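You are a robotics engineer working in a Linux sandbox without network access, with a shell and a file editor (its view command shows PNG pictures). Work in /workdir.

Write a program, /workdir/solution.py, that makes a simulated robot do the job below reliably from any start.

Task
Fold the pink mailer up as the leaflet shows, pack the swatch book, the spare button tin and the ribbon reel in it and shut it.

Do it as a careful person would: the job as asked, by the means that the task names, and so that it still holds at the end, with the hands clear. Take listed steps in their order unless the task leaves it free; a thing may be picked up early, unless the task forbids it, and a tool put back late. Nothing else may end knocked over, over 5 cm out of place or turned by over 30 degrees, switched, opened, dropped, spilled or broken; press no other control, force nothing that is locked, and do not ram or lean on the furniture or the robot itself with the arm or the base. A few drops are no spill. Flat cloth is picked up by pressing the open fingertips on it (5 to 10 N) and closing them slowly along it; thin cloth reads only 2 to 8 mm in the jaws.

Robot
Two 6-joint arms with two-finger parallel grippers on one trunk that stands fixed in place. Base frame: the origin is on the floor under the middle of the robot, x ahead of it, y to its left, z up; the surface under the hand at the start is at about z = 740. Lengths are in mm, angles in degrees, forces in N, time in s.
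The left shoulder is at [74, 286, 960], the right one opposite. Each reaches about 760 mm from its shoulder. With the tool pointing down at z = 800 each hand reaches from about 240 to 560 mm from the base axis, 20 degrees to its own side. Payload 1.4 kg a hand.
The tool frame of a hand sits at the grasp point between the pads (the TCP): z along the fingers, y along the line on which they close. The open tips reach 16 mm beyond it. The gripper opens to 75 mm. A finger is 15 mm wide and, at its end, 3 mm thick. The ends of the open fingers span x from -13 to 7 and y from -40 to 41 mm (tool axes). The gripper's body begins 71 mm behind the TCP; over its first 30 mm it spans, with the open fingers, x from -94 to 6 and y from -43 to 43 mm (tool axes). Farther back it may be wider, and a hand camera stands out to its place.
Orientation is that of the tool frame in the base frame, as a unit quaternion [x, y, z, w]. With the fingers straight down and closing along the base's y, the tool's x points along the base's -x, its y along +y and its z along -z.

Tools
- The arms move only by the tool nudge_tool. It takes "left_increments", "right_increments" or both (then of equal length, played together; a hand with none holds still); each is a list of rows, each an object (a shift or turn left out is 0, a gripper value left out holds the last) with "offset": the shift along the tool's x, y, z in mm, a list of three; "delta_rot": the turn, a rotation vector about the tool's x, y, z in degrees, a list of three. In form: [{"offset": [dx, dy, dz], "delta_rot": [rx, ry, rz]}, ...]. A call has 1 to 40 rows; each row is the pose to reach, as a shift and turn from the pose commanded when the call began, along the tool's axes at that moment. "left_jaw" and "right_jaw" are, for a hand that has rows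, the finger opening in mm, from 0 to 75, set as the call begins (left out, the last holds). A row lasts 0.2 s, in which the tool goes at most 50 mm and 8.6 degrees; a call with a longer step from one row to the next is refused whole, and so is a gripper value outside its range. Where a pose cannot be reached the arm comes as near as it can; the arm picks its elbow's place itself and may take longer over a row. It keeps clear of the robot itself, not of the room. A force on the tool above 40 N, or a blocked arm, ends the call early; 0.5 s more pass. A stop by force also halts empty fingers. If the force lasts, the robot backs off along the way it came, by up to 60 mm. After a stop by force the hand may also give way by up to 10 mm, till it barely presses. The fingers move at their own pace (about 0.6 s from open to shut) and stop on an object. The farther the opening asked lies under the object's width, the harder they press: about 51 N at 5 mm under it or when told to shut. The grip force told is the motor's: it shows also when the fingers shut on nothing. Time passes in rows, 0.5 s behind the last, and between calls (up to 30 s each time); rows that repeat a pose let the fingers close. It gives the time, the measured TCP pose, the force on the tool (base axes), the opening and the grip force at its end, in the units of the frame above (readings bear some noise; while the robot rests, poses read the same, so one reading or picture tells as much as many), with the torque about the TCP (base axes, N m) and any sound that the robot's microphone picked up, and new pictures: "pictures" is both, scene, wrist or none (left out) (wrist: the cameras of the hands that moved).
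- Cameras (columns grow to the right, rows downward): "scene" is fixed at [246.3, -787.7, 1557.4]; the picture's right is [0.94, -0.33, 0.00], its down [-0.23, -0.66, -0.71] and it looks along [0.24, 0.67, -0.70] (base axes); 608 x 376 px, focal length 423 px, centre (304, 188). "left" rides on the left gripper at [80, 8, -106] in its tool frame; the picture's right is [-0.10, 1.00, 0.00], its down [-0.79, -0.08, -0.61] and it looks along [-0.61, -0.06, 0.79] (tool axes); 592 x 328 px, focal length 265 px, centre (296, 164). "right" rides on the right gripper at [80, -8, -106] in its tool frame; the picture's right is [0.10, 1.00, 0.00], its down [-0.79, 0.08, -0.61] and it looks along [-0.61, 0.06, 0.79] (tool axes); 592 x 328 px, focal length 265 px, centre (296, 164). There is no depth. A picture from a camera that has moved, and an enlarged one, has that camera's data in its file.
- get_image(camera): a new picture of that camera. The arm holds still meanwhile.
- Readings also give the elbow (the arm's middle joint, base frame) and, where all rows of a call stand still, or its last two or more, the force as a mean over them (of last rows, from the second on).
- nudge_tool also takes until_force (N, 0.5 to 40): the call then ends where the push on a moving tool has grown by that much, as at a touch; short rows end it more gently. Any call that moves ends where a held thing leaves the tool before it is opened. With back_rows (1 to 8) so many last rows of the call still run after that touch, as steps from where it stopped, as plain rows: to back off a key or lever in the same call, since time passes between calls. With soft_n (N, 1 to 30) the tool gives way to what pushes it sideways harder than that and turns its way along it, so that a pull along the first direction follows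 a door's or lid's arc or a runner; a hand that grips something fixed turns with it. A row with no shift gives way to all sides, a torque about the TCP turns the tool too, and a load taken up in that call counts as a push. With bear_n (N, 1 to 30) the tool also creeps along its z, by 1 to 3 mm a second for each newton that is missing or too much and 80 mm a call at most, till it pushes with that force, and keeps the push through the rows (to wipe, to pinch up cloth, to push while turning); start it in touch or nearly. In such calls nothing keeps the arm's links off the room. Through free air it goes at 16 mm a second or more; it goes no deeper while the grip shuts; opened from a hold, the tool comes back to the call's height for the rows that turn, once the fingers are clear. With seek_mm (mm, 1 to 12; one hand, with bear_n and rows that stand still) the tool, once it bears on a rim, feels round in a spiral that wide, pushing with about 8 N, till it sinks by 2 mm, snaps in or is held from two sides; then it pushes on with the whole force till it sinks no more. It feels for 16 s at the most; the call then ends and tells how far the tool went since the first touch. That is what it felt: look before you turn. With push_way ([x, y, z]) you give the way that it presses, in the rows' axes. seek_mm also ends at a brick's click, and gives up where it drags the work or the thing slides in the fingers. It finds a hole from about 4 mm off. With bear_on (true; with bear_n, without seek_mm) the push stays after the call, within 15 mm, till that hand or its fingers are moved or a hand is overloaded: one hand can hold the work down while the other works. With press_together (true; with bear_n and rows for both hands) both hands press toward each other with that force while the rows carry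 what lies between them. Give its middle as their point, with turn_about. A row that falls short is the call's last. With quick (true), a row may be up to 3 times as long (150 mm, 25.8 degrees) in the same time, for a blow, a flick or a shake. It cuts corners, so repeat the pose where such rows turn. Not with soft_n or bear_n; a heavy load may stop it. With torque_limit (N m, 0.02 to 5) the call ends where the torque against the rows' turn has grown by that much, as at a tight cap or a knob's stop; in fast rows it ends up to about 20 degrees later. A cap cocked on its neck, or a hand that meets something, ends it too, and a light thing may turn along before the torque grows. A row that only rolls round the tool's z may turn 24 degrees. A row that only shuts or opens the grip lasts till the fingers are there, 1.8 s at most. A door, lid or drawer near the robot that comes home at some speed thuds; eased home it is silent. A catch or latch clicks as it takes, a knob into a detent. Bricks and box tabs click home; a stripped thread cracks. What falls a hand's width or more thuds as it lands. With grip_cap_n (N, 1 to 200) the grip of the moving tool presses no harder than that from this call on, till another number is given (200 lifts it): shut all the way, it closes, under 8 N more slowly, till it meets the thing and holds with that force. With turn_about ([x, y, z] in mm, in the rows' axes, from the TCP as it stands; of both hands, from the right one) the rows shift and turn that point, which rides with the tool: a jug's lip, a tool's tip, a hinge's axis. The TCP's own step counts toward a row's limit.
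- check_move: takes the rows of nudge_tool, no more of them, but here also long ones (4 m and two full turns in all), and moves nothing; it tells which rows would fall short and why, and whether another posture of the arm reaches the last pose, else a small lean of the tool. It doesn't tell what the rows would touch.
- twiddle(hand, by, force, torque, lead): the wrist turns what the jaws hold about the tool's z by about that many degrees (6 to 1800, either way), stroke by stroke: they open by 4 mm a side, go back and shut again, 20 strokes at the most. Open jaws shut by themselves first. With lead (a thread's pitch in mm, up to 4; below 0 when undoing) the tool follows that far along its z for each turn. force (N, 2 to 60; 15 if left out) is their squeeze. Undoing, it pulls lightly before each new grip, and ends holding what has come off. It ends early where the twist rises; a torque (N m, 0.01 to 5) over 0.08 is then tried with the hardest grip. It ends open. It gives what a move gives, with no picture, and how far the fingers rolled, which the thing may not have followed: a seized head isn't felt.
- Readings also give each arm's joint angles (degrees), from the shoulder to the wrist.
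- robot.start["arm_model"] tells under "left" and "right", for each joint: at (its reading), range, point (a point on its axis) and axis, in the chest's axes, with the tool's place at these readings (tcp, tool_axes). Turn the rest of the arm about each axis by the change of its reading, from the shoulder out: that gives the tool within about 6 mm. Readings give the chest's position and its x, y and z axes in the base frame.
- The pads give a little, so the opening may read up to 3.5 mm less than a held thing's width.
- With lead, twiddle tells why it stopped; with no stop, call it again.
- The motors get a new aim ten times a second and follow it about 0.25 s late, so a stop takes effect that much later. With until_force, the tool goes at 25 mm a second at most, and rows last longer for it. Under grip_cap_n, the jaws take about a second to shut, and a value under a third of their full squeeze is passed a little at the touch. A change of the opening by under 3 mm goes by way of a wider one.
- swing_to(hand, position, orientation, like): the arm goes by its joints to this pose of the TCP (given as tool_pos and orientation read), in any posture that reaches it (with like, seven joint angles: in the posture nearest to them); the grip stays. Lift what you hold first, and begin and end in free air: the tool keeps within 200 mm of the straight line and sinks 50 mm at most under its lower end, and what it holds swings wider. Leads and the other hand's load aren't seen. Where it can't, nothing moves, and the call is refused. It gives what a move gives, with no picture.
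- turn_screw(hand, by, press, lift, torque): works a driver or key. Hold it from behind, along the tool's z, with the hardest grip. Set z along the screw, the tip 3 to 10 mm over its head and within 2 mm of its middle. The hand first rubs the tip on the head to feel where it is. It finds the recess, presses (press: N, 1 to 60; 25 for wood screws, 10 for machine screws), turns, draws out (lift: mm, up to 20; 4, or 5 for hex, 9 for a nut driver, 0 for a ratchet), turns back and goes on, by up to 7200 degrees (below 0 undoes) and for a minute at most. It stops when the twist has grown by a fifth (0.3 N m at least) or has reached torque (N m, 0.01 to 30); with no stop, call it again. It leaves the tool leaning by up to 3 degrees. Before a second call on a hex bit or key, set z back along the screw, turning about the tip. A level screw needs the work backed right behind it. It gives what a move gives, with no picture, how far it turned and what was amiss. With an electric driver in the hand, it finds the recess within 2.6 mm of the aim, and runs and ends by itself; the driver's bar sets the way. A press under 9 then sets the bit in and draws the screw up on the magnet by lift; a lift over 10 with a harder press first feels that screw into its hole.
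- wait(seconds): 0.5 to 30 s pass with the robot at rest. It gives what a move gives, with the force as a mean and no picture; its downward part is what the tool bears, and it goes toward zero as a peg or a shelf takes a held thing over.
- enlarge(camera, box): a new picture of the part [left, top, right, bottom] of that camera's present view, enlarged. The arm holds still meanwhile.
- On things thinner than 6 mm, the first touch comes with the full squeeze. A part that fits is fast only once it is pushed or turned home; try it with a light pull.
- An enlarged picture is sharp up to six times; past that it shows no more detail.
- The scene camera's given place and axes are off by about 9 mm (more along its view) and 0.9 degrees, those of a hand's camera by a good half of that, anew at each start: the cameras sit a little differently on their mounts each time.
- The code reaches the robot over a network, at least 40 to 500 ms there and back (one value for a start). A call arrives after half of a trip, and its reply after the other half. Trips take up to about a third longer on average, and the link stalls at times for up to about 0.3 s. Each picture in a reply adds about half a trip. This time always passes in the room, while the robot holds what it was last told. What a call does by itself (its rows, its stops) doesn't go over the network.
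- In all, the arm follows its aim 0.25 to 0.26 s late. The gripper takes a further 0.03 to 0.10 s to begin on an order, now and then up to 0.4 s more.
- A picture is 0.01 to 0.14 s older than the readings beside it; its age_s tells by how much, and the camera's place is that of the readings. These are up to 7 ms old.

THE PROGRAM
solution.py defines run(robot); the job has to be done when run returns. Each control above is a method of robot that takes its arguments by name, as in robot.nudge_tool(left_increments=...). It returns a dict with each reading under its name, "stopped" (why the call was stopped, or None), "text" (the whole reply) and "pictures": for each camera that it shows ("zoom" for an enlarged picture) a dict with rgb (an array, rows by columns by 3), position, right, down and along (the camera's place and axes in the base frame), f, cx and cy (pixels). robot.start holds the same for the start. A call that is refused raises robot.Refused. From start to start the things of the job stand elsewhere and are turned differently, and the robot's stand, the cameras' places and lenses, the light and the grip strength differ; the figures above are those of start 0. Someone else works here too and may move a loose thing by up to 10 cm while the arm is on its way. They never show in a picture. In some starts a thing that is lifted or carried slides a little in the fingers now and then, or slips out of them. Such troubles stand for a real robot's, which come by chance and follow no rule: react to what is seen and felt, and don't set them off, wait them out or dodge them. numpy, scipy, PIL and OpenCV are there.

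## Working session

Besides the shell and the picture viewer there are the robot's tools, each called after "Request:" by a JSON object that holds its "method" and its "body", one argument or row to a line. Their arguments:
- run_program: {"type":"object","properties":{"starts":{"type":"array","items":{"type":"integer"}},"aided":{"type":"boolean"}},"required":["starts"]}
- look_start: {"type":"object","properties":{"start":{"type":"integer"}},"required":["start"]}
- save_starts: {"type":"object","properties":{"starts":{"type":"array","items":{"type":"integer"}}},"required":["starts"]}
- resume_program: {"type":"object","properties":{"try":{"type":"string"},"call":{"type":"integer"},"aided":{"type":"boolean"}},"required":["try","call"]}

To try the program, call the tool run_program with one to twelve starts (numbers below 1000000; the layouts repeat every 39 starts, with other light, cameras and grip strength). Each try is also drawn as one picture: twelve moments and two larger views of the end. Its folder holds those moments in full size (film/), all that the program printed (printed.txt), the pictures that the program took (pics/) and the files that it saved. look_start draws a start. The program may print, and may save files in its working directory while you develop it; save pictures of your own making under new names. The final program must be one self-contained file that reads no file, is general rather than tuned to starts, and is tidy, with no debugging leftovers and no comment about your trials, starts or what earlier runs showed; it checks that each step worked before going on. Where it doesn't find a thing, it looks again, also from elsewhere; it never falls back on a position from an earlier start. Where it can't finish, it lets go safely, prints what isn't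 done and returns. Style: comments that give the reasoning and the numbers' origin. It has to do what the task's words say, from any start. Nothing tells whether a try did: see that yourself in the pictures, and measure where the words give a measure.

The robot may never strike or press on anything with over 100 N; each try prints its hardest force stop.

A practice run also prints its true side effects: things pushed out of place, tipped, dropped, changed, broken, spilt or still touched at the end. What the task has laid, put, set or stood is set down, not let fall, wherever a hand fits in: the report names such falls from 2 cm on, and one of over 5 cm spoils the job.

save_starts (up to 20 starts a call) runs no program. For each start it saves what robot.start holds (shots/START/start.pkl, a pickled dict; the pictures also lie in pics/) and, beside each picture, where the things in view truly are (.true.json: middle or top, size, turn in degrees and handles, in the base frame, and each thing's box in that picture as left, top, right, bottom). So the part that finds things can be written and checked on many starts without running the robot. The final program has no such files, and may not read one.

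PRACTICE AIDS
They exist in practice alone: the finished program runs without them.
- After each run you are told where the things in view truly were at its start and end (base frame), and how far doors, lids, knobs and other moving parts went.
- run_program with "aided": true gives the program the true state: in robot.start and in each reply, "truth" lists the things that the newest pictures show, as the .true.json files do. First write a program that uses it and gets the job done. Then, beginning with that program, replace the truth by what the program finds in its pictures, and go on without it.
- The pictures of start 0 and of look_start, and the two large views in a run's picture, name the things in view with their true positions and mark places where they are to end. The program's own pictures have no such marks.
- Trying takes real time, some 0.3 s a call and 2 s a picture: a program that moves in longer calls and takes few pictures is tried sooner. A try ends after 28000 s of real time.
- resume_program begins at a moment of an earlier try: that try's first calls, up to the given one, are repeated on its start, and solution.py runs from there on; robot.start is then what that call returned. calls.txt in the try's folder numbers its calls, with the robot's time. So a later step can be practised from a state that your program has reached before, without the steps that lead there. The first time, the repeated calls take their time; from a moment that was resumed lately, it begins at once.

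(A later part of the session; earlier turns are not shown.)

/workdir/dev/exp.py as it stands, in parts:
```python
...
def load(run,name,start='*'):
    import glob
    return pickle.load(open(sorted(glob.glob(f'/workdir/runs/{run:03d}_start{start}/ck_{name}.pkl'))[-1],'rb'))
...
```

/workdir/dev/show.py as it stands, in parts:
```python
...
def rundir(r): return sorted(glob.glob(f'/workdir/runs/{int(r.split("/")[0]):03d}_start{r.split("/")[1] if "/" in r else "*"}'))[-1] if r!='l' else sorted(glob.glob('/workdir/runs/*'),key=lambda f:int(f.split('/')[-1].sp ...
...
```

Request:
{"method": "run_program", "body": {
  "starts": [23,24,27,30,31,34,37,28],
  "aided": true
}}

```text
start 23: the program ran to its end; ended at 1131 s after 594 calls; force stops 0; side effects: none; picture: runs/073_start23/film.png
truly, at the start (base frame, mm): pink mailer middle [403.0, -35.0, 741.0], turned -67.0 degrees; swatch book middle [444.0, 338.0, 748.0], turned 4.0 degrees; pink mailer inside top [406.0, -33.0, 743.0], turned -67.0 degrees; spare button tin middle [296.0, -288.0, 748.0], turned 21.0 degrees; ribbon reel middle [414.0, -282.0, 748.0], turned -50.0 degrees; pink mailer left front ear middle [273.0, 36.0, 741.0], turned to -0.0 degrees (shut 90.0, open 0.0); pink mailer left wall top middle [336.0, 122.0, 741.0], turned to 0.0 degrees (shut 90.0, open 0.0); pink mailer left inner wall middle [321.0, 158.0, 741.0], turned to 0.0 degrees (shut 90.0, open 0.0); pink mailer left outer wall middle [352.0, 85.0, 741.0], turned to -0.0 degrees (shut 90.0, open 0.0); pink mailer right front ear middle [363.0, -176.0, 741.0], turned to -0.0 degrees (shut 90.0, open 0.0); pink mailer front wall middle [317.0, -71.0, 741.0], turned to -0.0 degrees (shut 90.0, open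 0.0); pink mailer right outer wall middle [453.0, -154.0, 741.0], turned to -0.0 degrees (shut 90.0, open 0.0); pink mailer left back ear middle [442.0, 107.0, 741.0], turned to 0.0 degrees (shut 90.0, open 0.0); pink mailer right wall top middle [469.0, -191.0, 741.0], turned to 0.0 degrees (shut 90.0, open 0.0); pink mailer right inner wall middle [484.0, -227.0, 741.0], turned to 0.0 degrees (shut 90.0, open 0.0); pink mailer back wall middle [488.0, 2.0, 741.0], turned to -0.0 degrees (shut 90.0, open 0.0)
truly, at the end (base frame, mm): pink mailer right wall top middle [416.0, -111.0, 815.0], turned to 80.2 degrees (shut 90.0, open 0.0); pink mailer right outer wall middle [418.0, -113.0, 778.0], turned to 89.7 degrees (shut 90.0, open 0.0); pink mailer right inner wall middle [413.0, -108.0, 780.0], turned to 99.2 degrees (shut 90.0, open 0.0); pink mailer right lid wing middle [412.0, -102.0, 785.0], turned to 92.1 degrees (shut 90.0, open 0.0); pink mailer front wall middle [315.0, -76.0, 778.0], turned to 89.3 degrees (shut 90.0, open 0.0); pink mailer tuck flap middle [317.0, -74.0, 777.0], turned to 88.3 degrees (shut 90.0, open 0.0); pink mailer lid middle [359.0, -40.0, 812.0], turned to 91.4 degrees (shut 90.0, open 0.0); pink mailer left wall top middle [303.0, 30.0, 815.0], turned to 79.8 degrees (shut 90.0, open 0.0); pink mailer left outer wall middle [301.0, 32.0, 778.0], turned to 89.7 degrees (shut 90.0, open 0.0); pink mailer left inner wall middle [305.0, 27.0, 780.0], turned to 99.5 degrees (shut 90.0, open 0.0); pink mailer left lid wing middle [310.0, 24.0, 785.0], turned to 92.1 degrees (shut 90.0, open 0.0); pink mailer back wall middle [403.0, -5.0, 778.0], turned to 91.0 degrees (shut 90.0, open 0.0)
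truly, parts that move: pink mailer left front ear turns from 90 (shut) to 0 (open) degrees: -0 at the start, -36.6 to 172 on the way, 89.5 at the end; pink mailer left wall top turns from 90 (shut) to 0 (open) degrees: 0 at the start, -0.1 to 90.8 on the way, 79.8 at the end; pink mailer left inner wall turns from 90 (shut) to 0 (open) degrees: 0 at the start, 0 to 110.4 on the way, 99.5 at the end; pink mailer left outer wall turns from 90 (shut) to 0 (open) degrees: -0 at the start, -0 to 90.3 on the way, 89.7 at the end; pink mailer right front ear turns from 90 (shut) to 0 (open) degrees: -0 at the start, -36.6 to 171 on the way, 89.5 at the end; pink mailer front wall turns from 90 (shut) to 0 (open) degrees: -0 at the start, -0 to 149.6 on the way, 89.3 at the end; pink mailer right outer wall turns from 90 (shut) to 0 (open) degrees: -0 at the start, -0 to 90.3 on the way, 89.7 at the end; pink mailer left back ear turns from 90 (shut) to 0 (open) degrees: 0 at the start, -27.9 to 172 on the way, 89.5 at the end
reached shut

start 24: the program ran to its end; ended at 1294 s after 573 calls; force stops 0; side effects: none; picture: runs/073_start24/film.png
truly, at the start (base frame, mm): pink mailer middle [439.0, 136.0, 741.0], turned -174.0 degrees; swatch book middle [332.0, 355.0, 748.0], turned -39.0 degrees; pink mailer inside top [439.0, 132.0, 743.0], turned -174.0 degrees; spare button tin middle [335.0, -294.0, 748.0], turned 151.0 degrees; ribbon reel middle [574.0, -188.0, 748.0], turned -143.0 degrees; pink mailer right lid wing middle [348.0, -58.0, 741.0], turned to 0.0 degrees (shut 90.0, open 0.0); pink mailer right outer wall middle [310.0, 124.0, 741.0], turned to -0.0 degrees (shut 90.0, open 0.0); pink mailer right wall top middle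 [270.0, 120.0, 741.0], turned to -0.0 degrees (shut 90.0, open 0.0); pink mailer right front ear middle [315.0, 216.0, 741.0], turned to -0.0 degrees (shut 90.0, open 0.0); pink mailer right inner wall middle [231.0, 116.0, 741.0], turned to -0.0 degrees (shut 90.0, open 0.0); pink mailer right back ear middle [333.0, 34.0, 741.0], turned to 0.0 degrees (shut 90.0, open 0.0); pink mailer lid middle [457.0, -47.0, 741.0], turned to -0.0 degrees (shut 90.0, open 0.0); pink mailer tuck flap middle [466.0, -135.0, 741.0], turned to -0.0 degrees (shut 90.0, open 0.0); pink mailer front wall middle [430.0, 229.0, 741.0], turned to 0.0 degrees (shut 90.0, open 0.0); pink mailer back wall middle [448.0, 44.0, 741.0], turned to -0.0 degrees (shut 90.0, open 0.0); pink mailer left lid wing middle [566.0, -36.0, 741.0], turned to 0.0 degrees (shut 90.0, open 0.0)
truly, at the end (base frame, mm): pink mailer right wall top middle [407.0, -113.0, 815.0], turned to 80.5 degrees (shut 90.0, open 0.0); pink mailer right outer wall middle [409.0, -115.0, 778.0], turned to 89.7 degrees (shut 90.0, open 0.0); pink mailer right inner wall middle [405.0, -110.0, 780.0], turned to 98.9 degrees (shut 90.0, open 0.0); pink mailer front wall middle [306.0, -79.0, 778.0], turned to 89.3 degrees (shut 90.0, open 0.0); pink mailer tuck flap middle [309.0, -77.0, 777.0], turned to 88.3 degrees (shut 90.0, open 0.0); pink mailer lid middle [351.0, -43.0, 812.0], turned to 91.4 degrees (shut 90.0, open 0.0); pink mailer left wall top middle [293.0, 27.0, 815.0], turned to 79.9 degrees (shut 90.0, open 0.0); pink mailer left outer wall middle [291.0, 30.0, 778.0], turned to 89.7 degrees (shut 90.0, open 0.0); pink mailer left inner wall middle [296.0, 24.0, 780.0], turned to 99.4 degrees (shut 90.0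, open 0.0); pink mailer back wall middle [394.0, -8.0, 778.0], turned to 91.0 degrees (shut 90.0, open 0.0)
truly, parts that move: pink mailer right lid wing turns from 90 (shut) to 0 (open) degrees: 0 at the start, 0 to 172 on the way, 94.1 at the end; pink mailer right outer wall turns from 90 (shut) to 0 (open) degrees: -0 at the start, -0 to 90.4 on the way, 89.7 at the end; pink mailer right wall top turns from 90 (shut) to 0 (open) degrees: -0 at the start, -0.1 to 91.8 on the way, 80.5 at the end; pink mailer right front ear turns from 90 (shut) to 0 (open) degrees: -0 at the start, -47.2 to 171.4 on the way, 89.5 at the end; pink mailer right inner wall turns from 90 (shut) to 0 (open) degrees: -0 at the start, -0.1 to 109.1 on the way, 98.9 at the end; pink mailer right back ear turns from 90 (shut) to 0 (open) degrees: 0 at the start, -29.3 to 172 on the way, 89.5 at the end; pink mailer lid turns from 90 (shut) to 0 (open) degrees: -0 at the start, -5.1 to 91.4 on the way, 91.4 at the end; pink mailer tuck flap turns from 90 (shut) to 0 (open) degrees: -0 at the start, -0.2 to 120.3 on the way, 88.3 at the end
reached shut

start 27: the program ran to its end; ended at 448 s after 215 calls; force stops 0; side effects: none; picture: runs/073_start27/film.png
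truly, at the start (base frame, mm): pink mailer middle [394.0, -29.0, 741.0], turned -65.0 degrees; swatch book middle [390.0, 272.0, 748.0], turned 88.0 degrees; pink mailer inside top [398.0, -27.0, 743.0], turned -65.0 degrees; spare button tin middle [323.0, -272.0, 748.0], turned -15.0 degrees; ribbon reel middle [536.0, -369.0, 748.0], turned -169.0 degrees; pink mailer left outer wall middle [339.0, 89.0, 741.0], turned to -0.0 degrees (shut 90.0, open 0.0); pink mailer left wall top middle [322.0, 125.0, 741.0], turned to 0.0 degrees (shut 90.0, open 0.0); pink mailer right front ear middle [360.0, -172.0, 741.0], turned to -0.0 degrees (shut 90.0, open 0.0); pink mailer left front ear middle [262.0, 37.0, 741.0], turned to -0.0 degrees (shut 90.0, open 0.0); pink mailer left inner wall middle [306.0, 161.0, 741.0], turned to 0.0 degrees (shut 90.0, open 0.0); pink mailer left back ear middle [428.0, 114.0, 741.0], turned to 0.0 degrees (shut 90.0, open 0.0); pink mailer right outer wall middle [449.0, -147.0, 741.0], turned to -0.0 degrees (shut 90.0, open 0.0); pink mailer right wall top middle [466.0, -183.0, 741.0], turned to 0.0 degrees (shut 90.0, open 0.0); pink mailer front wall middle [310.0, -68.0, 741.0], turned to 0.0 degrees (shut 90.0, open 0.0); pink mailer right inner wall middle [482.0, -218.0, 741.0], turned to 0.0 degrees (shut 90.0, open 0.0); pink mailer back wall middle [478.0, 11.0, 741.0], turned to -0.0 degrees (shut 90.0, open 0.0)
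truly, at the end (base frame, mm): pink mailer middle [412.0, 18.0, 741.0], turned -5.0 degrees; swatch book middle [310.0, 466.0, 748.0], turned 165.0 degrees; pink mailer inside top [412.0, 22.0, 743.0], turned -5.0 degrees; ribbon reel middle [320.0, -442.0, 748.0], turned -169.0 degrees; pink mailer tuck flap middle [423.0, 161.0, 939.0], turned to 0.8 degrees (shut 90.0, open 0.0); pink mailer left lid wing middle [311.0, 134.0, 858.0], turned to 0.0 degrees (shut 90.0, open 0.0); pink mailer lid middle [420.0, 125.0, 859.0], turned to -1.2 degrees (shut 90.0, open 0.0); pink mailer right lid wing middle [529.0, 117.0, 858.0], turned to -0.0 degrees (shut 90.0, open 0.0); pink mailer back wall middle [417.0, 89.0, 775.0], turned to 67.0 degrees (shut 90.0, open 0.0); pink mailer left back ear middle [303.0, 101.0, 772.0], turned to -8.5 degrees (shut 90.0, open 0.0); pink mailer left front ear middle [291.0, -51.0, 768.0], turned to 0.0 degrees (shut 90.0, open 0.0); pink mailer front wall middle [405.0, -61.0, 769.0], turned to 50.0 degrees (shut 90.0, open 0.0); pink mailer left outer wall middle [282.0, 29.0, 742.0], turned to 0.1 degrees (shut 90.0, open 0.0); pink mailer left wall top middle [242.0, 32.0, 742.0], turned to -0.0 degrees (shut 90.0, open 0.0); pink mailer right back ear middle [532.0, 83.0, 772.0], turned to -8.5 degrees (shut 90.0, open 0.0); pink mailer left inner wall middle [203.0, 35.0, 742.0], turned to 0.0 degrees (shut 90.0, open 0.0)
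truly, parts that move: pink mailer left outer wall turns from 90 (shut) to 0 (open) degrees: -0 at the start, -0.2 to 0.1 on the way, 0.1 at the end; pink mailer left wall top turns from 90 (shut) to 0 (open) degrees: 0 at the start, 0 to 0 on the way, -0 at the end; pink mailer right front ear turns from 90 (shut) to 0 (open) degrees: -0 at the start, -0 to -0 on the way, 0 at the end; pink mailer left front ear turns from 90 (shut) to 0 (open) degrees: -0 at the start, -0 to -0 on the way, 0 at the end; pink mailer left inner wall turns from 90 (shut) to 0 (open) degrees: 0 at the start, 0 to 0 on the way, 0 at the end; pink mailer left back ear turns from 90 (shut) to 0 (open) degrees: 0 at the start, -28.1 to 0 on the way, -8.5 at the end; pink mailer right outer wall turns from 90 (shut) to 0 (open) degrees: -0 at the start, -0 to 0.2 on the way, 0.1 at the end; pink mailer right wall top turns from 90 (shut) to 0 (open) degrees: 0 at the start, 0 to 0 on the way, -0 at the end
TROUBLE a move ended early: left hand out of reach, approached as far as the arm can
reached back

start 30: the program ran to its end; ended at 448 s after 214 calls; force stops 0; side effects: none; picture: runs/073_start30/film.png
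truly, at the start (base frame, mm): pink mailer middle [460.0, 18.0, 741.0], turned -42.0 degrees; swatch book middle [356.0, 301.0, 748.0], turned -101.0 degrees; pink mailer inside top [463.0, 21.0, 743.0], turned -42.0 degrees; spare button tin middle [385.0, -255.0, 748.0], turned 111.0 degrees; ribbon reel middle [491.0, -324.0, 748.0], turned 40.0 degrees; pink mailer left inner wall middle [306.0, 159.0, 741.0], turned to 0.0 degrees (shut 90.0, open 0.0); pink mailer left wall top middle [335.0, 133.0, 741.0], turned to 0.0 degrees (shut 90.0, open 0.0); pink mailer left outer wall middle [364.0, 106.0, 741.0], turned to -0.0 degrees (shut 90.0, open 0.0); pink mailer left front ear middle [314.0, 28.0, 741.0], turned to -0.0 degrees (shut 90.0, open 0.0); pink mailer left back ear middle [437.0, 164.0, 741.0], turned to 0.0 degrees (shut 90.0, open 0.0); pink mailer front wall middle [398.0, -50.0, 741.0], turned to 0.0 degrees (shut 90.0, open 0.0); pink mailer left lid wing middle [504.0, 228.0, 741.0], turned to 0.0 degrees (shut 90.0, open 0.0); pink mailer back wall middle [523.0, 87.0, 741.0], turned to -0.0 degrees (shut 90.0, open 0.0); pink mailer right front ear middle [484.0, -127.0, 741.0], turned to -0.0 degrees (shut 90.0, open 0.0); pink mailer lid middle [585.0, 155.0, 741.0], turned to -0.0 degrees (shut 90.0, open 0.0); pink mailer right outer wall middle [556.0, -69.0, 741.0], turned to -0.0 degrees (shut 90.0, open 0.0)
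truly, at the end (base frame, mm): pink mailer middle [415.0, 17.0, 741.0], turned -4.0 degrees; swatch book middle [307.0, 465.0, 748.0], turned -15.0 degrees; pink mailer inside top [415.0, 21.0, 743.0], turned -4.0 degrees; spare button tin middle [340.0, -522.0, 748.0], turned 111.0 degrees; ribbon reel middle [335.0, -435.0, 748.0], turned 40.0 degrees; pink mailer tuck flap middle [424.0, 155.0, 941.0], turned to 0.9 degrees (shut 90.0, open 0.0); pink mailer left lid wing middle [313.0, 128.0, 859.0], turned to 0.1 degrees (shut 90.0, open 0.0); pink mailer lid middle [422.0, 122.0, 860.0], turned to -0.6 degrees (shut 90.0, open 0.0); pink mailer right lid wing middle [531.0, 115.0, 859.0], turned to 0.0 degrees (shut 90.0, open 0.0); pink mailer left back ear middle [305.0, 97.0, 773.0], turned to -7.8 degrees (shut 90.0, open 0.0); pink mailer back wall middle [420.0, 87.0, 775.0], turned to 68.0 degrees (shut 90.0, open 0.0); pink mailer left front ear middle [295.0, -55.0, 768.0], turned to 0.0 degrees (shut 90.0, open 0.0); pink mailer front wall middle [410.0, -63.0, 769.0], turned to 49.9 degrees (shut 90.0, open 0.0); pink mailer left outer wall middle [285.0, 25.0, 742.0], turned to 0.0 degrees (shut 90.0, open 0.0); pink mailer left wall top middle [246.0, 27.0, 742.0], turned to -0.0 degrees (shut 90.0, open 0.0); pink mailer right back ear middle [534.0, 82.0, 773.0], turned to -7.8 degrees (shut 90.0, open 0.0)
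truly, parts that move: pink mailer left inner wall turns from 90 (shut) to 0 (open) degrees: 0 at the start, 0 to 0 on the way, 0 at the end; pink mailer left wall top turns from 90 (shut) to 0 (open) degrees: 0 at the start, 0 to 0 on the way, -0 at the end; pink mailer left outer wall turns from 90 (shut) to 0 (open) degrees: -0 at the start, -0 to 0.1 on the way, 0 at the end; pink mailer left front ear turns from 90 (shut) to 0 (open) degrees: -0 at the start, -0 to -0 on the way, 0 at the end; pink mailer left back ear turns from 90 (shut) to 0 (open) degrees: 0 at the start, -27.6 to 0 on the way, -7.8 at the end; pink mailer front wall turns from 90 (shut) to 0 (open) degrees: 0 at the start, 0 to 101 on the way, 49.9 at the end; pink mailer left lid wing turns from 90 (shut) to 0 (open) degrees: 0 at the start, 0 to 0.1 on the way, 0.1 at the end; pink mailer back wall turns from 90 (shut) to 0 (open) degrees: -0 at the start, -0 to 146.7 on the way, 68 at the end
TROUBLE a move ended early: left hand out of reach, approached as far as the arm can
reached back

start 31: the program ran to its end; ended at 1069 s after 533 calls; force stops 0; side effects: none; picture: runs/073_start31/film.png
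truly, at the start (base frame, mm): pink mailer middle [383.0, 109.0, 741.0], turned -61.0 degrees; swatch book middle [445.0, 527.0, 748.0], turned -136.0 degrees; pink mailer inside top [387.0, 111.0, 743.0], turned -61.0 degrees; spare button tin middle [329.0, -224.0, 748.0], turned 24.0 degrees; ribbon reel middle [424.0, -225.0, 748.0], turned -14.0 degrees; pink mailer left front ear middle [247.0, 165.0, 741.0], turned to -0.0 degrees (shut 90.0, open 0.0); pink mailer right front ear middle [360.0, -36.0, 741.0], turned to -0.0 degrees (shut 90.0, open 0.0); pink mailer left outer wall middle [320.0, 222.0, 741.0], turned to -0.0 degrees (shut 90.0, open 0.0); pink mailer front wall middle [303.0, 64.0, 741.0], turned to -0.0 degrees (shut 90.0, open 0.0); pink mailer left wall top middle [301.0, 257.0, 741.0], turned to 0.0 degrees (shut 90.0, open 0.0); pink mailer left inner wall middle [282.0, 291.0, 741.0], turned to 0.0 degrees (shut 90.0, open 0.0); pink mailer left back ear middle [407.0, 254.0, 741.0], turned to 0.0 degrees (shut 90.0, open 0.0); pink mailer right outer wall middle [447.0, -5.0, 741.0], turned to -0.0 degrees (shut 90.0, open 0.0); pink mailer back wall middle [465.0, 154.0, 741.0], turned to -0.0 degrees (shut 90.0, open 0.0); pink mailer right wall top middle [466.0, -40.0, 741.0], turned to 0.0 degrees (shut 90.0, open 0.0); pink mailer right inner wall middle [485.0, -74.0, 741.0], turned to 0.0 degrees (shut 90.0, open 0.0)
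truly, at the end (base frame, mm): pink mailer right front ear middle [383.0, -129.0, 777.0], turned to 89.5 degrees (shut 90.0, open 0.0); pink mailer right wall top middle [407.0, -109.0, 815.0], turned to 81.5 degrees (shut 90.0, open 0.0); pink mailer right outer wall middle [409.0, -111.0, 778.0], turned to 89.7 degrees (shut 90.0, open 0.0); pink mailer right inner wall middle [405.0, -106.0, 780.0], turned to 97.9 degrees (shut 90.0, open 0.0); pink mailer right lid wing middle [403.0, -100.0, 785.0], turned to 92.9 degrees (shut 90.0, open 0.0); pink mailer front wall middle [306.0, -75.0, 778.0], turned to 89.3 degrees (shut 90.0, open 0.0); pink mailer tuck flap middle [309.0, -73.0, 777.0], turned to 88.3 degrees (shut 90.0, open 0.0); pink mailer lid middle [351.0, -39.0, 812.0], turned to 91.4 degrees (shut 90.0, open 0.0); pink mailer left wall top middle [294.0, 31.0, 815.0], turned to 81.0 degrees (shut 90.0, open 0.0); pink mailer left outer wall middle [292.0, 34.0, 778.0], turned to 89.7 degrees (shut 90.0, open 0.0); pink mailer left inner wall middle [296.0, 28.0, 780.0], turned to 98.4 degrees (shut 90.0, open 0.0); pink mailer left lid wing middle [301.0, 25.0, 785.0], turned to 92.6 degrees (shut 90.0, open 0.0); pink mailer back wall middle [394.0, -3.0, 778.0], turned to 91.0 degrees (shut 90.0, open 0.0)
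truly, parts that move: pink mailer left front ear turns from 90 (shut) to 0 (open) degrees: -0 at the start, -38 to 172 on the way, 89.5 at the end; pink mailer right front ear turns from 90 (shut) to 0 (open) degrees: -0 at the start, -38 to 172 on the way, 89.5 at the end; pink mailer left outer wall turns from 90 (shut) to 0 (open) degrees: -0 at the start, -0 to 90.3 on the way, 89.7 at the end; pink mailer front wall turns from 90 (shut) to 0 (open) degrees: -0 at the start, -0 to 150 on the way, 89.3 at the end; pink mailer left wall top turns from 90 (shut) to 0 (open) degrees: 0 at the start, 0 to 91.1 on the way, 81 at the end; pink mailer left inner wall turns from 90 (shut) to 0 (open) degrees: 0 at the start, 0 to 101.8 on the way, 98.4 at the end; pink mailer left back ear turns from 90 (shut) to 0 (open) degrees: 0 at the start, -29.1 to 172 on the way, 89.5 at the end; pink mailer right outer wall turns from 90 (shut) to 0 (open) degrees: -0 at the start, -0 to 90.3 on the way, 89.7 at the end
reached shut

start 34: the program ran to its end; ended at 503 s after 239 calls; force stops 0; side effects: none; picture: runs/073_start34/film.png
truly, at the start (base frame, mm): pink mailer middle [443.0, 79.0, 741.0], turned -168.0 degrees; swatch book middle [327.0, 409.0, 748.0], turned 166.0 degrees; pink mailer inside top [444.0, 75.0, 743.0], turned -168.0 degrees; spare button tin middle [304.0, -221.0, 748.0], turned 171.0 degrees; ribbon reel middle [383.0, -239.0, 748.0], turned 21.0 degrees; pink mailer right front ear middle [311.0, 145.0, 741.0], turned to -0.0 degrees (shut 90.0, open 0.0); pink mailer front wall middle [424.0, 170.0, 741.0], turned to 0.0 degrees (shut 90.0, open 0.0); pink mailer right outer wall middle [316.0, 52.0, 741.0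], turned to -0.0 degrees (shut 90.0, open 0.0); pink mailer right wall top middle [277.0, 44.0, 741.0], turned to 0.0 degrees (shut 90.0, open 0.0); pink mailer left front ear middle [537.0, 193.0, 741.0], turned to -0.0 degrees (shut 90.0, open 0.0); pink mailer right inner wall middle [239.0, 36.0, 741.0], turned to 0.0 degrees (shut 90.0, open 0.0); pink mailer right back ear middle [350.0, -34.0, 741.0], turned to 0.0 degrees (shut 90.0, open 0.0); pink mailer back wall middle [463.0, -12.0, 741.0], turned to -0.0 degrees (shut 90.0, open 0.0); pink mailer right lid wing middle [375.0, -123.0, 741.0], turned to 0.0 degrees (shut 90.0, open 0.0); pink mailer left outer wall middle [570.0, 106.0, 741.0], turned to -0.0 degrees (shut 90.0, open 0.0); pink mailer left wall top middle [609.0, 115.0, 741.0], turned to 0.0 degrees (shut 90.0, open 0.0)
truly, at the end (base frame, mm): pink mailer middle [407.0, 104.0, 741.0], turned -4.0 degrees; swatch book middle [308.0, 521.0, 748.0], turned 135.0 degrees; pink mailer inside top [407.0, 108.0, 743.0], turned -4.0 degrees; spare button tin middle [321.0, -358.0, 748.0], turned 171.0 degrees; pink mailer tuck flap middle [418.0, 249.0, 938.0], turned to -0.7 degrees (shut 90.0, open 0.0); pink mailer left lid wing middle [306.0, 221.0, 858.0], turned to 0.0 degrees (shut 90.0, open 0.0); pink mailer lid middle [415.0, 212.0, 858.0], turned to -1.2 degrees (shut 90.0, open 0.0); pink mailer left front ear middle [286.0, 34.0, 768.0], turned to 0.1 degrees (shut 90.0, open 0.0); pink mailer front wall middle [401.0, 24.0, 769.0], turned to 49.5 degrees (shut 90.0, open 0.0); pink mailer right lid wing middle [524.0, 204.0, 858.0], turned to 0.0 degrees (shut 90.0, open 0.0); pink mailer back wall middle [412.0, 175.0, 775.0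], turned to 66.5 degrees (shut 90.0, open 0.0); pink mailer left back ear middle [298.0, 186.0, 772.0], turned to -7.7 degrees (shut 90.0, open 0.0); pink mailer left outer wall middle [277.0, 114.0, 742.0], turned to 0.1 degrees (shut 90.0, open 0.0); pink mailer left wall top middle [237.0, 117.0, 742.0], turned to -0.1 degrees (shut 90.0, open 0.0); pink mailer right front ear middle [516.0, 16.0, 768.0], turned to 0.0 degrees (shut 90.0, open 0.0); pink mailer left inner wall middle [198.0, 120.0, 742.0], turned to 0.1 degrees (shut 90.0, open 0.0)
truly, parts that move: pink mailer right front ear turns from 90 (shut) to 0 (open) degrees: -0 at the start, -0 to -0 on the way, 0 at the end; pink mailer front wall turns from 90 (shut) to 0 (open) degrees: 0 at the start, 0 to 101.1 on the way, 49.5 at the end; pink mailer right outer wall turns from 90 (shut) to 0 (open) degrees: -0 at the start, -0 to 0.1 on the way, 0 at the end; pink mailer right wall top turns from 90 (shut) to 0 (open) degrees: 0 at the start, 0 to 0 on the way, -0 at the end; pink mailer left front ear turns from 90 (shut) to 0 (open) degrees: -0 at the start, -0 to 0.1 on the way, 0.1 at the end; pink mailer right inner wall turns from 90 (shut) to 0 (open) degrees: 0 at the start, 0 to 0 on the way, -0 at the end; pink mailer right back ear turns from 90 (shut) to 0 (open) degrees: 0 at the start, -27.8 to 0 on the way, -7.7 at the end; pink mailer back wall turns from 90 (shut) to 0 (open) degrees: -0 at the start, -0 to 146.7 on the way, 66.5 at the end
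TROUBLE a move ended early: left hand out of reach, approached as far as the arm can
reached back

start 37: the program ran to its end; ended at 493 s after 223 calls; force stops 0; side effects: none; picture: runs/073_start37/film.png
truly, at the start (base frame, mm): pink mailer middle [390.0, -27.0, 741.0], turned -120.0 degrees; swatch book middle [412.0, 349.0, 748.0], turned 24.0 degrees; pink mailer inside top [394.0, -29.0, 743.0], turned -120.0 degrees; spare button tin middle [496.0, -347.0, 748.0], turned -126.0 degrees; ribbon reel middle [340.0, -332.0, 748.0], turned -81.0 degrees; pink mailer front wall middle [310.0, 20.0, 741.0], turned to -0.0 degrees (shut 90.0, open 0.0); pink mailer left front ear middle [369.0, 119.0, 741.0], turned to -0.0 degrees (shut 90.0, open 0.0); pink mailer right inner wall middle [284.0, -207.0, 741.0], turned to 0.0 degrees (shut 90.0, open 0.0); pink mailer right wall top middle [304.0, -173.0, 741.0], turned to 0.0 degrees (shut 90.0, open 0.0); pink mailer right outer wall middle [324.0, -139.0, 741.0], turned to -0.0 degrees (shut 90.0, open 0.0); pink mailer right front ear middle [253.0, -80.0, 741.0], turned to -0.0 degrees (shut 90.0, open 0.0); pink mailer right back ear middle [411.0, -173.0, 741.0], turned to 0.0 degrees (shut 90.0, open 0.0); pink mailer left outer wall middle [456.0, 85.0, 741.0], turned to -0.0 degrees (shut 90.0, open 0.0); pink mailer left wall top middle [476.0, 120.0, 741.0], turned to 0.0 degrees (shut 90.0, open 0.0); pink mailer left inner wall middle [496.0, 153.0, 741.0], turned to 0.0 degrees (shut 90.0, open 0.0); pink mailer right lid wing middle [493.0, -214.0, 741.0], turned to 0.0 degrees (shut 90.0, open 0.0)
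truly, at the end (base frame, mm): pink mailer middle [401.0, 64.0, 741.0], turned -4.0 degrees; swatch book middle [319.0, 514.0, 748.0], turned -30.0 degrees; pink mailer inside top [402.0, 68.0, 743.0], turned -4.0 degrees; spare button tin middle [321.0, -439.0, 748.0], turned -125.0 degrees; ribbon reel middle [321.0, -526.0, 748.0], turned -80.0 degrees; pink mailer tuck flap middle [412.0, 203.0, 941.0], turned to 0.8 degrees (shut 90.0, open 0.0); pink mailer left lid wing middle [301.0, 178.0, 859.0], turned to 0.0 degrees (shut 90.0, open 0.0); pink mailer lid middle [410.0, 169.0, 860.0], turned to -1.0 degrees (shut 90.0, open 0.0); pink mailer left front ear middle [281.0, -5.0, 768.0], turned to 0.0 degrees (shut 90.0, open 0.0); pink mailer front wall middle [395.0, -15.0, 769.0], turned to 50.0 degrees (shut 90.0, open 0.0); pink mailer right lid wing middle [518.0, 161.0, 859.0], turned to 0.0 degrees (shut 90.0, open 0.0); pink mailer back wall middle [407.0, 134.0, 776.0], turned to 68.1 degrees (shut 90.0, open 0.0); pink mailer left back ear middle [292.0, 146.0, 773.0], turned to -8.0 degrees (shut 90.0, open 0.0); pink mailer left outer wall middle [272.0, 74.0, 742.0], turned to 0.0 degrees (shut 90.0, open 0.0); pink mailer right front ear middle [510.0, -23.0, 768.0], turned to 0.0 degrees (shut 90.0, open 0.0); pink mailer left wall top middle [232.0, 78.0, 742.0], turned to -0.1 degrees (shut 90.0, open 0.0)
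truly, parts that move: pink mailer front wall turns from 90 (shut) to 0 (open) degrees: -0 at the start, -0 to 99.9 on the way, 50 at the end; pink mailer left front ear turns from 90 (shut) to 0 (open) degrees: -0 at the start, -0 to -0 on the way, 0 at the end; pink mailer right inner wall turns from 90 (shut) to 0 (open) degrees: 0 at the start, 0 to 0.1 on the way, 0.1 at the end; pink mailer right wall top turns from 90 (shut) to 0 (open) degrees: 0 at the start, -0.1 to 0 on the way, -0.1 at the end; pink mailer right outer wall turns from 90 (shut) to 0 (open) degrees: -0 at the start, -0 to -0 on the way, 0 at the end; pink mailer right front ear turns from 90 (shut) to 0 (open) degrees: -0 at the start, -0 to -0 on the way, 0 at the end; pink mailer right back ear turns from 90 (shut) to 0 (open) degrees: 0 at the start, -27.8 to 0 on the way, -8 at the end; pink mailer left outer wall turns from 90 (shut) to 0 (open) degrees: -0 at the start, -0 to 0.1 on the way, 0 at the end
TROUBLE a move ended early: left hand out of reach, approached as far as the arm can
reached back

start 28: the program ran to its end; ended at 474 s after 214 calls; force stops 0; side effects: none; picture: runs/073_start28/film.png
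truly, at the start (base frame, mm): pink mailer middle [415.0, -72.0, 741.0], turned -78.0 degrees; swatch book middle [305.0, 291.0, 748.0], turned -41.0 degrees; pink mailer inside top [419.0, -71.0, 743.0], turned -78.0 degrees; spare button tin middle [347.0, -296.0, 748.0], turned 13.0 degrees; ribbon reel middle [547.0, -382.0, 748.0], turned 130.0 degrees; pink mailer left front ear middle [302.0, 22.0, 741.0], turned to -0.0 degrees (shut 90.0, open 0.0); pink mailer right front ear middle [350.0, -203.0, 741.0], turned to -0.0 degrees (shut 90.0, open 0.0); pink mailer left outer wall middle [389.0, 55.0, 741.0], turned to -0.0 degrees (shut 90.0, open 0.0); pink mailer left wall top middle [380.0, 94.0, 741.0], turned to 0.0 degrees (shut 90.0, open 0.0); pink mailer right inner wall middle [459.0, -276.0, 741.0], turned to 0.0 degrees (shut 90.0, open 0.0); pink mailer left inner wall middle [372.0, 133.0, 741.0], turned to 0.0 degrees (shut 90.0, open 0.0); pink mailer right wall top middle [451.0, -238.0, 741.0], turned to 0.0 degrees (shut 90.0, open 0.0); pink mailer front wall middle [325.0, -91.0, 741.0], turned to 0.0 degrees (shut 90.0, open 0.0); pink mailer right outer wall middle [442.0, -199.0, 741.0], turned to -0.0 degrees (shut 90.0, open 0.0); pink mailer left back ear middle [481.0, 60.0, 741.0], turned to 0.0 degrees (shut 90.0, open 0.0); pink mailer right back ear middle [529.0, -166.0, 741.0], turned to 0.0 degrees (shut 90.0, open 0.0)
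truly, at the end (base frame, mm): pink mailer middle [405.0, -34.0, 741.0], turned -5.0 degrees; swatch book middle [301.0, 412.0, 748.0], turned -15.0 degrees; pink mailer inside top [405.0, -30.0, 743.0], turned -5.0 degrees; spare button tin middle [321.0, -532.0, 748.0], turned 14.0 degrees; ribbon reel middle [318.0, -443.0, 748.0], turned 129.0 degrees; pink mailer tuck flap middle [416.0, 107.0, 940.0], turned to 0.8 degrees (shut 90.0, open 0.0); pink mailer left lid wing middle [304.0, 81.0, 859.0], turned to 0.0 degrees (shut 90.0, open 0.0); pink mailer lid middle [413.0, 72.0, 859.0], turned to -1.0 degrees (shut 90.0, open 0.0); pink mailer right lid wing middle [522.0, 63.0, 859.0], turned to 0.1 degrees (shut 90.0, open 0.0); pink mailer left front ear middle [284.0, -104.0, 768.0], turned to 0.0 degrees (shut 90.0, open 0.0); pink mailer back wall middle [410.0, 36.0, 775.0], turned to 67.5 degrees (shut 90.0, open 0.0); pink mailer left back ear middle [296.0, 48.0, 773.0], turned to -7.3 degrees (shut 90.0, open 0.0); pink mailer front wall middle [398.0, -113.0, 769.0], turned to 50.1 degrees (shut 90.0, open 0.0); pink mailer left outer wall middle [275.0, -24.0, 742.0], turned to 0.1 degrees (shut 90.0, open 0.0); pink mailer left wall top middle [235.0, -21.0, 742.0], turned to -0.0 degrees (shut 90.0, open 0.0); pink mailer right back ear middle [525.0, 30.0, 773.0], turned to -7.3 degrees (shut 90.0, open 0.0)
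truly, parts that move: pink mailer left front ear turns from 90 (shut) to 0 (open) degrees: -0 at the start, -0 to -0 on the way, 0 at the end; pink mailer right front ear turns from 90 (shut) to 0 (open) degrees: -0 at the start, -0 to -0 on the way, 0 at the end; pink mailer left outer wall turns from 90 (shut) to 0 (open) degrees: -0 at the start, -0 to 0.1 on the way, 0.1 at the end; pink mailer left wall top turns from 90 (shut) to 0 (open) degrees: 0 at the start, 0 to 0 on the way, -0 at the end; pink mailer right inner wall turns from 90 (shut) to 0 (open) degrees: 0 at the start, 0 to 0 on the way, 0 at the end; pink mailer left inner wall turns from 90 (shut) to 0 (open) degrees: 0 at the start, 0 to 0 on the way, 0 at the end; pink mailer right wall top turns from 90 (shut) to 0 (open) degrees: 0 at the start, 0 to 0 on the way, -0 at the end; pink mailer front wall turns from 90 (shut) to 0 (open) degrees: 0 at the start, 0 to 100.8 on the way, 50.1 at the end
TROUBLE a move ended early: left hand out of reach, approached as far as the arm can
reached back
```

```bash
cd /workdir; for s in 27 34 23; do echo == $s; grep -n -A22 "CKPT back" runs/073_start$s/log.txt | cut -c1-200 | tail -22; done; grep -B8 TROUBLE runs/073_start27/log.txt | cut -c1-200; cat dev/tx.py; cat dev/t2.py
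```

```text
== 27
146-[185] r 13,-150,58 off -2,0,-2 F 0.1,-0.1,0.4 o0 
147-[186] l -20,13,220 off 0,-1,-1 F -0.1,0.1,0.4 o0 
148-[187] l -21,209,164 off -1,-1,-1 F -0.1,0.1,0.2 o0 
149-[188] r -2,-133,84 off -1,-1,-2 F 0.1,-0.0,0.1 o75 
150-[189] r 23,-94,64 off 1,-1,1 F 0.2,0.2,0.6 o75 
151-[190] r 24,-93,65 off 2,0,1 F 0.0,-0.0,-0.3 o2 
152-   SEE 191: box 422 42 760 -10.0 19 front=10 back=65 lid=-2
153-[192] l -21,151,270 off -1,1,1 F -0.0,-0.1,-0.3 o0 
154-[193] r 27,-83,52 off 5,9,14 F 2.0,2.1,-5.1 o3 
155-[194] r 30,-67,60 off 8,13,14 F 1.6,-0.0,-4.7 o3 
156-[195] r 26,-34,53 off 4,10,4 F -0.2,-1.4,-1.6 o3 
157-   SEE 196: box 417 28 741 -6.0 0 LbackE=-8 front=100 back=66 RbackE=-8 lid=-1
158-[197] r 24,-85,43 off 2,3,4 F -0.3,-0.3,-0.1 o2 
159-[198] r 24,-85,43 off 2,2,3 F -0.4,-0.4,-0.1 o29 
160-[199] r -4,-118,78 off -1,0,-1 F -0.2,-0.1,-0.0 o29 
161-[200] r -72,-118,228 off 2,-1,-1 F -0.4,-0.2,0.8 o75 
162-   SEE 203: box 412 18 741 -5.0 0 front=50 back=67
163-   LOOK right [402.6  19.6  -4.6] prior off [ 1.8 -4.4] err [1.8 0.4] 0.2 met 339 0.95 {'front': (50, 50)}
164-[206] l -32,26,224 off 0,1,0 F -0.0,-0.1,-0.0 o0 
165-TROUBLE a move ended early: left hand out of reach, approached as far as the arm can
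166-   SEE 207: box 412 18 741 -5.0 0
167-[210] l -32,27,224 off -0,1,-0 F 0.0,-0.2,-0.1 o0 
== 34
164-[209] r 15,-149,56 off -0,1,-4 F 0.3,-0.6,1.2 o0 
165-[210] l -22,14,219 off -2,0,-2 F -0.1,0.0,0.6 o0 
166-[211] l -22,209,164 off -2,-1,-1 F 0.2,0.1,-0.4 o0 
167-[212] r -0,-133,84 off 0,-1,-2 F 0.1,-0.0,0.8 o75 
168-[213] r 23,-94,65 off 1,-1,1 F 0.1,0.4,-0.5 o75 
169-[214] r 24,-92,66 off 2,1,2 F -0.0,-0.3,-0.1 o2 
170-   SEE 215: box 412 119 761 -12.0 20 front=9 back=65 lid=-1
171-[216] l -21,153,269 off -1,3,-0 F 0.3,-0.3,-0.4 o0 
172-[217] r 26,-80,55 off 4,11,17 F 1.9,2.5,-5.6 o2 
173-[218] r 30,-66,64 off 8,15,19 F 1.2,-0.1,-4.6 o2 
174-[219] r 25,-36,51 off 3,7,3 F 0.0,-1.0,-2.0 o2 
175-   SEE 220: box 411 111 741 -6.0 0 front=101 RbackE=-8 back=66 LbackE=-8
176-[221] r 23,-84,43 off 1,3,3 F -0.4,-0.6,0.5 o2 
177-[222] r 21,-86,40 off -1,1,1 F -0.5,-0.8,0.6 o29 
178-[223] r -4,-117,77 off -1,1,-2 F -0.3,-0.8,0.9 o29 
179-[224] r -73,-118,228 off 1,-1,-1 F -0.0,0.1,0.2 o75 
180-   SEE 227: box 407 104 741 -4.0 0 front=50
181-   LOOK right [401.7 103.8  -4.2] prior off [ 2.7 -5.6] err [ 1.8 -0.9] -0.1 met 274 0.80 {'front': (50, 50)}
182-[230] l -33,26,214 off 0,1,0 F 0.1,-0.1,-0.2 o0 
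183-TROUBLE a move ended early: left hand out of reach, approached as far as the arm can
184-   SEE 231: box 407 104 741 -4.0 0
185-[234] l -33,26,214 off 0,-0,0 F -0.1,-0.0,0.1 o0 
== 23
161-[204] r 13,-150,57 off -2,0,-3 F -0.5,-1.2,0.6 o0 
162-[205] l -22,13,220 off -2,-0,-1 F 0.0,-0.1,0.3 o0 
163-[206] l -21,208,164 off -1,-2,-1 F 0.1,0.1,0.4 o0 
164-[207] r -0,-134,84 off 0,-2,-2 F 0.2,0.5,-0.3 o74 
165-[208] r 24,-94,64 off 2,-1,1 F -0.6,-0.8,0.5 o74 
166-[209] r 24,-92,65 off 2,1,1 F -0.3,-1.0,0.4 o3 
167-   SEE 210: box 416 112 761 -10.0 20 front=9 back=65 lid=-1
168-[211] l -18,152,267 off 2,2,-2 F -0.8,-0.0,1.0 o0 
169-[212] r 27,-80,56 off 5,11,18 F 2.1,2.4,-5.7 o3 
170-[213] r 30,-66,62 off 8,14,16 F 0.5,-1.0,-3.5 o3 
171-[214] r 27,-34,52 off 5,10,4 F -0.4,-1.4,-1.5 o3 
172-   SEE 215: box 416 111 741 -7.0 0 front=100 LbackE=-8 back=66 RbackE=-8
173-[216] r 23,-85,42 off 1,2,2 F -0.6,-0.6,0.3 o3 
174-[217] r 21,-86,40 off -1,1,1 F -0.3,-0.4,0.2 o30 
175-[218] r -4,-117,78 off -1,1,-1 F -0.5,-0.8,0.5 o30 
176-[219] r -74,-117,229 off 1,-1,1 F 0.1,-0.0,-0.2 o75 
177-   SEE 222: box 408 100 741 -5.0 0 front=49 back=68
178-   LOOK right [402.2 103.1  -4.3] prior off [ 2.2 -4.9] err [ 2.2 -0. ] 0.4 met 303 0.93 {'front': (50, 49)}
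179-[223] l -56,22,109 off -1,2,-1 F -0.1,0.2,0.5 o0 
180-[224] l -57,29,10 off -2,-1,0 F 0.0,-0.0,0.0 o0 
181-[225] l -64,34,1 off 4,-3,2 F 0.3,-0.3,-18.3 o0 
182-[226] r -32,-151,44 off -2,-0,-1 F 0.2,0.1,0.5 o0 
   SEE 196: box 417 28 741 -6.0 0 LbackE=-8 front=100 back=66 RbackE=-8 lid=-1
[197] r 24,-85,43 off 2,3,4 F -0.3,-0.3,-0.1 o2 
[198] r 24,-85,43 off 2,2,3 F -0.4,-0.4,-0.1 o29 
[199] r -4,-118,78 off -1,0,-1 F -0.2,-0.1,-0.0 o29 
[200] r -72,-118,228 off 2,-1,-1 F -0.4,-0.2,0.8 o75 
   SEE 203: box 412 18 741 -5.0 0 front=50 back=67
   LOOK right [402.6  19.6  -4.6] prior off [ 1.8 -4.4] err [1.8 0.4] 0.2 met 339 0.95 {'front': (50, 50)}
[206] l -32,26,224 off 0,1,0 F -0.0,-0.1,-0.0 o0 
TROUBLE a move ended early: left hand out of reach, approached as far as the arm can
# tx.py run/start a b : reply texts
import sys,pickle
from show import *
L=pickle.load(open(rundir(sys.argv[1])+'/log.pkl','rb'))
for i in range(int(sys.argv[2]),int(sys.argv[3])+1):
    r=L[i];print(i,r.get('tool'),r.get('time_s'),r.get('stopped'),[(k,v) for k,v in r.items() if 'reach' in k or k=='heard'],*[(r[a+'_tool_pos'],r[a+'_joint angles']) for a in sys.argv[4:] if a+'_tool_pos' in r])
from dry import *
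import sys,os
D=Dry(box_pose(*map(float,sys.argv[1:4])));D.left.wall=float(sys.argv[4]);D.right.wall=555
D.first=np.array(eval(os.environ['F']));y=D.first[1]+float(os.environ.get('D',86));D.detour=[(405, y - 20, -25), (384, y, -45), (372, y - 5, -65), (374, y - 86, -82), (378, 0, -90)];D.locked=set()
for a in D.arms.values():
    g=D.survey(a);D.picture=lambda a:None;list(g);del D.picture;D.watch(a)
D.fold_back();D.fold_front();D.bring_round()
if len(sys.argv)>5:
    D.fold_sides()
    D.table=np.full(GRID.shape[:2],99.);D.things=make_things(D.table)
    for t,p in zip(D.things,[(320,D.left.wall-78,135),(310,-440,0),(312,-360,0)]):
        t.place=lying(*p);t.arm=D.left if p[1]>0 else D.right
    def take(t,l):
        g,m=D.best_grasp(t,t.place,l);print(t.name,m);t.grasp=g;D.swing(t.arm,above(t.place@g,70));D.move(t.arm,shifted(t.place@g,24*EZ),jaw=t.width)
    D.take=take;D.holds=lambda t:setattr(t.arm,'load',t) or True;D.card=True
    D.pack_all()
    for t in D.things[:2]:
        a=t.arm;D.move(a,D.side(a)((190,-40,120),0,(0,-16)))
        try: D.lies_inside(t)
        except StopIteration: pass
        D.move(a,D.side(a)((190,-40,135),0,(0,-16)));D.park(a)
    D.card=False
    D.fold_flaps();D.shut()
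```

```bash
cd /workdir/dev; python3 tx.py 73/27 200 206 left right | cut -c1-600; python3 - <<'EOF'
import pickle
from show import *
L=pickle.load(open(rundir('73/27')+'/log.pkl','rb'))
print(L[204]['text'][:1500])
EOF
cat dry.py
```

```text
200 nudge_tool 435.7 None [] ([423.2, 189.7, 1027.9], [14.7, 4.4, 0.0, 92.2, 51.7, 86.4, 5.2]) ([326.8, -91.0, 987.2], [38.4, 12.1, 0.0, 88.8, 66.1, 89.3, -5.5])
201 get_image None None []
202 enlarge None None []
203 enlarge None None []
204 nudge_tool 439.7 None [('left hand out of reach, approached as far as the arm can', 'row 9 (row 9: the arm would meet the other arm; short by 18.0 mm and 2.0 degrees)')] ([378.0, 45.6, 983.4], [38.9, 16.4, 0.0, 85.7, 54.9, 98.7, 32.7]) ([326.8, -90.8, 987.3], [38.5, 12.1, 0.0, 88.7, 66.1, 89.3, -5.6])
205 swing_to 440.6 None [] ([378.3, 46.4, 983.3], [38.8, 16.4, 0.0, 85.7, 55.0, 98.8, 32.7]) ([326.8, -90.7, 987.3], [38.5, 12.1, 0.0, 88.7, 66.1, 89.3, -5.6])
206 swing_to 441.4 None [] ([378.3, 46.3, 983.4], [38.8, 16.4, 0.0, 85.7, 55.0, 98.8, 32.7]) ([327.0, -90.8, 987.5], [38.4, 12.0, 0.0, 88.7, 66.0, 89.2, -5.5])
time_s: 439.7
left_tool_pos: [378.0, 45.6, 983.4]
left_orientation: [0.037, 0.977, -0.056, 0.204]
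left_wrist_force: [-0.1, -0.2, 0.0]
left_wrist_torque: [0.0, 0.0, -0.02]
left_opening: 0.0
left_grasp_force: 43.5
left_joint angles: [38.9, 16.4, 0.0, 85.7, 54.9, 98.7, 32.7]
left_elbow: [133.9, 241.0, 1213.1]
left hand out of reach, approached as far as the arm can: row 9 (row 9: the arm would meet the other arm; short by 18.0 mm and 2.0 degrees)
right_tool_pos: [326.8, -90.8, 987.3]
right_orientation: [-0.373, 0.921, 0.038, 0.109]
right_wrist_force: [-0.2, -0.6, -0.1]
right_wrist_torque: [0.04, -0.01, 0.0]
right_opening: 74.7
right_grasp_force: 0.0
right_joint angles: [38.5, 12.1, 0.0, 88.7, 66.1, 89.3, -5.6]
right_elbow: [118.9, -252.9, 1218.1]
left joints allow a turn about the tool's z of: [0.0, -80.0]
chest position: [0.0, -0.0, 959.9]
chest axes: [[1.0, 0.0, 0.0], [0.0, 1.0, 0.0], [0.0, 0.0, 1.0]]
"""kinematic dry run: reach, stand, leaflet, table, hand-hand"""
from plan import *
import core,sys
Top=[c for c in vars(core).values() if isinstance(c,type) and issubclass(c,Robot)][-1]
class Dry(Top):
    def __init__(s,box,ang=None):
        s.arms={}
        for n,sd in SIDES.items():
            T=hand_pose([330,400*sd,930],-35*sd);s.arms[n]=Arm(n,{n+'_orientation':Rotation.from_matrix(T[:3,:3]).as_quat(),n+'_tool_pos':T[:3,3],n+'_opening':0,n+'_joint angles':[0]*7})
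        s.left,s.right=s.arms['left'],s.arms['right'];s.box=box;s.sounds=[];s.angles=dict(ang or {});s.k=0;s.ims=[];s.state=None;s.rows=0;s.card=False
    def line(s,arm,stations,step=25,turn=6,push=(0,0,0)):
        out=[];last=arm.target
        for st in stations:
            g=st[0] if isinstance(st,tuple) else st;far,an=distance(last,g);n=max(1,int(max(far/25,an/8))+1)
            for t in np.arange(1,n+1)/n: out.append((between(last,g,t),np.array(st[1] if isinstance(st,tuple) else push,float)))
            last=g
        s.bad=[(arm.room(T,F),apply(inverse(s.box),apply(T,[0,0,TIP])),arm.solve(T)[0]) for T,F in out]
        return [b[2] for b in s.bad]
    def swing(s,arm,goal,jaw=None,**o):
        if jaw is not None: arm.jaw=arm.opening=jaw
        q=arm.solve(goal)[0];n=int(abs(q-arm.goal).max()/5)+1;s.play({arm:[arm.goal+(q-arm.goal)*(k+1)/n for k in range(n)]},swing=True)
    def play(s,rows,jaws=None,rest=0,swing=False,**o):
        s.k+=1;fr=sys._getframe();
        while fr.f_code.co_name in('play','move','swing','grip','rise','park','hold','press_on','look_at','look'): fr=fr.f_back
        for a,j in (jaws or {}).items(): a.jaw=a.opening=j
        for a,path in rows.items():
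            b=s.left if a is s.right else s.right;ot=cKDTree(np.concatenate(list(arm_cloud(b.side,b.q,b.jaw).values())));w={}
            for q in path:
                T=chain(a.side,q)[0];cl=arm_cloud(a.side,q,a.jaw);P=np.concatenate(list(cl.values()));tip=apply(inverse(s.box),apply(T,[0,0,TIP])).round()
                c={'room':(a.room(T) if swing else 99,8),'other':(ot.query(P[::3],distance_upper_bound=50)[0].min(),20),'leaflet':(room_gap(cl)[1],15),'wall':(a.wall-(P[:,1]*a.side).max(),25),'table':(min(v[:,2].min() for k,v in cl.items() if k[:3] not in('tip','fin'))-TABLE,10)}
                if swing or s.card:
                    for k,v in clear(cl,s.box,s.angles,() if swing or getattr(s,'free',0) else ('',),15).items():
                        if not swing and k[1] not in getattr(s,'only',PANELS): continue
                        if swing or k[0][:3]!='fin' or v<1: c['/'.join(k)]=(v,12 if k[0][:3]!='fin' or swing else 1)
                for k,(v,lim) in c.items():
                    if v<lim and v<w.get(k,(99,))[0]: w[k]=(round(v),tip)
            if not swing and hasattr(s,'bad'):
                m=min(s.bad,key=lambda t:t[0])
                if m[0]<8: w['room']=(round(m[0]),m[1].round(),m[2].round())
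                del s.bad
            if w: print(f'{fr.f_code.co_name}:{fr.f_lineno} {a.name[0]}',*[f'{k} {v[0]}@{v[1]}'+(f' q{v[2]}' if len(v)>2 else '') for k,v in sorted(w.items(),key=lambda t:t[1][0])[:4]])
            a.goal=a.aim=a.q=path[-1]
    def press_on(s,*a,**k): return True
    def see(s,*a): pass
    def look(s,arm,*h,far=220):
        NOM={'back':48 if s.angles.get('back',0)<40 else 83,'front':52 if s.angles.get('front',0)<50 else 88,'tuck':50,'lid':s.angles.get('lid',0)}
        for k in h: s.angles[k]=NOM.get(k,(25 if s.angles[k]<50 else 90) if k[:3]=='out' else s.angles[k] if k[:3] in('top','inn') else 91)
        c=s.card;s.card=True;s.free=True
        try: s.look_at(arm,h,far)
        except StopIteration: pass
        s.card=c;s.free=False
    def picture(s,arm): raise StopIteration
    def pinch(s,arm): arm.jaw=arm.opening=2.5;return True
    clicks=property(lambda s:2,lambda s,v:None)
    def ckpt(s,*a): pass
    def snap(s,view=(200,35)): s.ims.append(draw([(a.side,a.q,a.jaw) for a in s.arms.values()],s.box,s.angles,view,size=(310,250),scale=.5,label=str(len(s.ims))))
```

```bash
cd /workdir/dev; sed -i "s/distance_upper_bound=50)\[0\].min(),20)/distance_upper_bound=80)[0].min(),OTH)/; s/^import core,sys/import core,sys,os\nOTH=float(os.environ.get('OTH',20))/" dry.py; OTH=45 F=409,24,-8 python3 t2.py 409 24 -8 540 1 | grep other
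```

```text
raise_back:1280 l other 23@[ -24. -119.  193.]
raise_back:1283 l other 40@[ -24. -103.  204.]
fold_front:1371 l other 8@[-35.  25. 206.]
fold_front:1372 l other 29@[-55.  26.  50.]
crease_front:1361 r other 34@[-30. -18.  41.]
crease_front:1363 r other 30@[-30.  -8.  24.]
crease_front:1365 r other 37@[-30. -18.  36.]
take_handle:1187 r other 43@[ 48. -57.  50.]
drop_handle:1198 l other 43@[-48. -57.  50.]
take_handle:1187 l other 43@[-48. -56.  50.]
drop_handle:1198 r other 43@[ 48. -57.  50.]
fold_wing:1563 r other 42@[ 29.  63. 134.]
take_handle:1187 r other 43@[ 48. -57.  50.]
drop_handle:1198 l other 43@[-48. -56.  50.]
fold_wing:1563 l other 42@[-29.  63. 134.]
fold_tuck:1581 l other 25@[-25.  47. 182.]
fold_tuck:1585 l other 25@[-25.  48. 185.]
press_lid:1654 r room 7@[130. -70. 130.] q[  10.   35.   82.   81.   60. -105.] other 44@[ 55. -85.  60.]
press_lid:1655 r other 39@[ 55. -61.  60.]
press_lid:1657 r other 42@[ 55. -80.  60.]
press_lid:1658 r room 7@[130. -70. 130.] q[  10.   35.   82.   81.   60. -105.] other 44@[ 55. -87.  80.]
```

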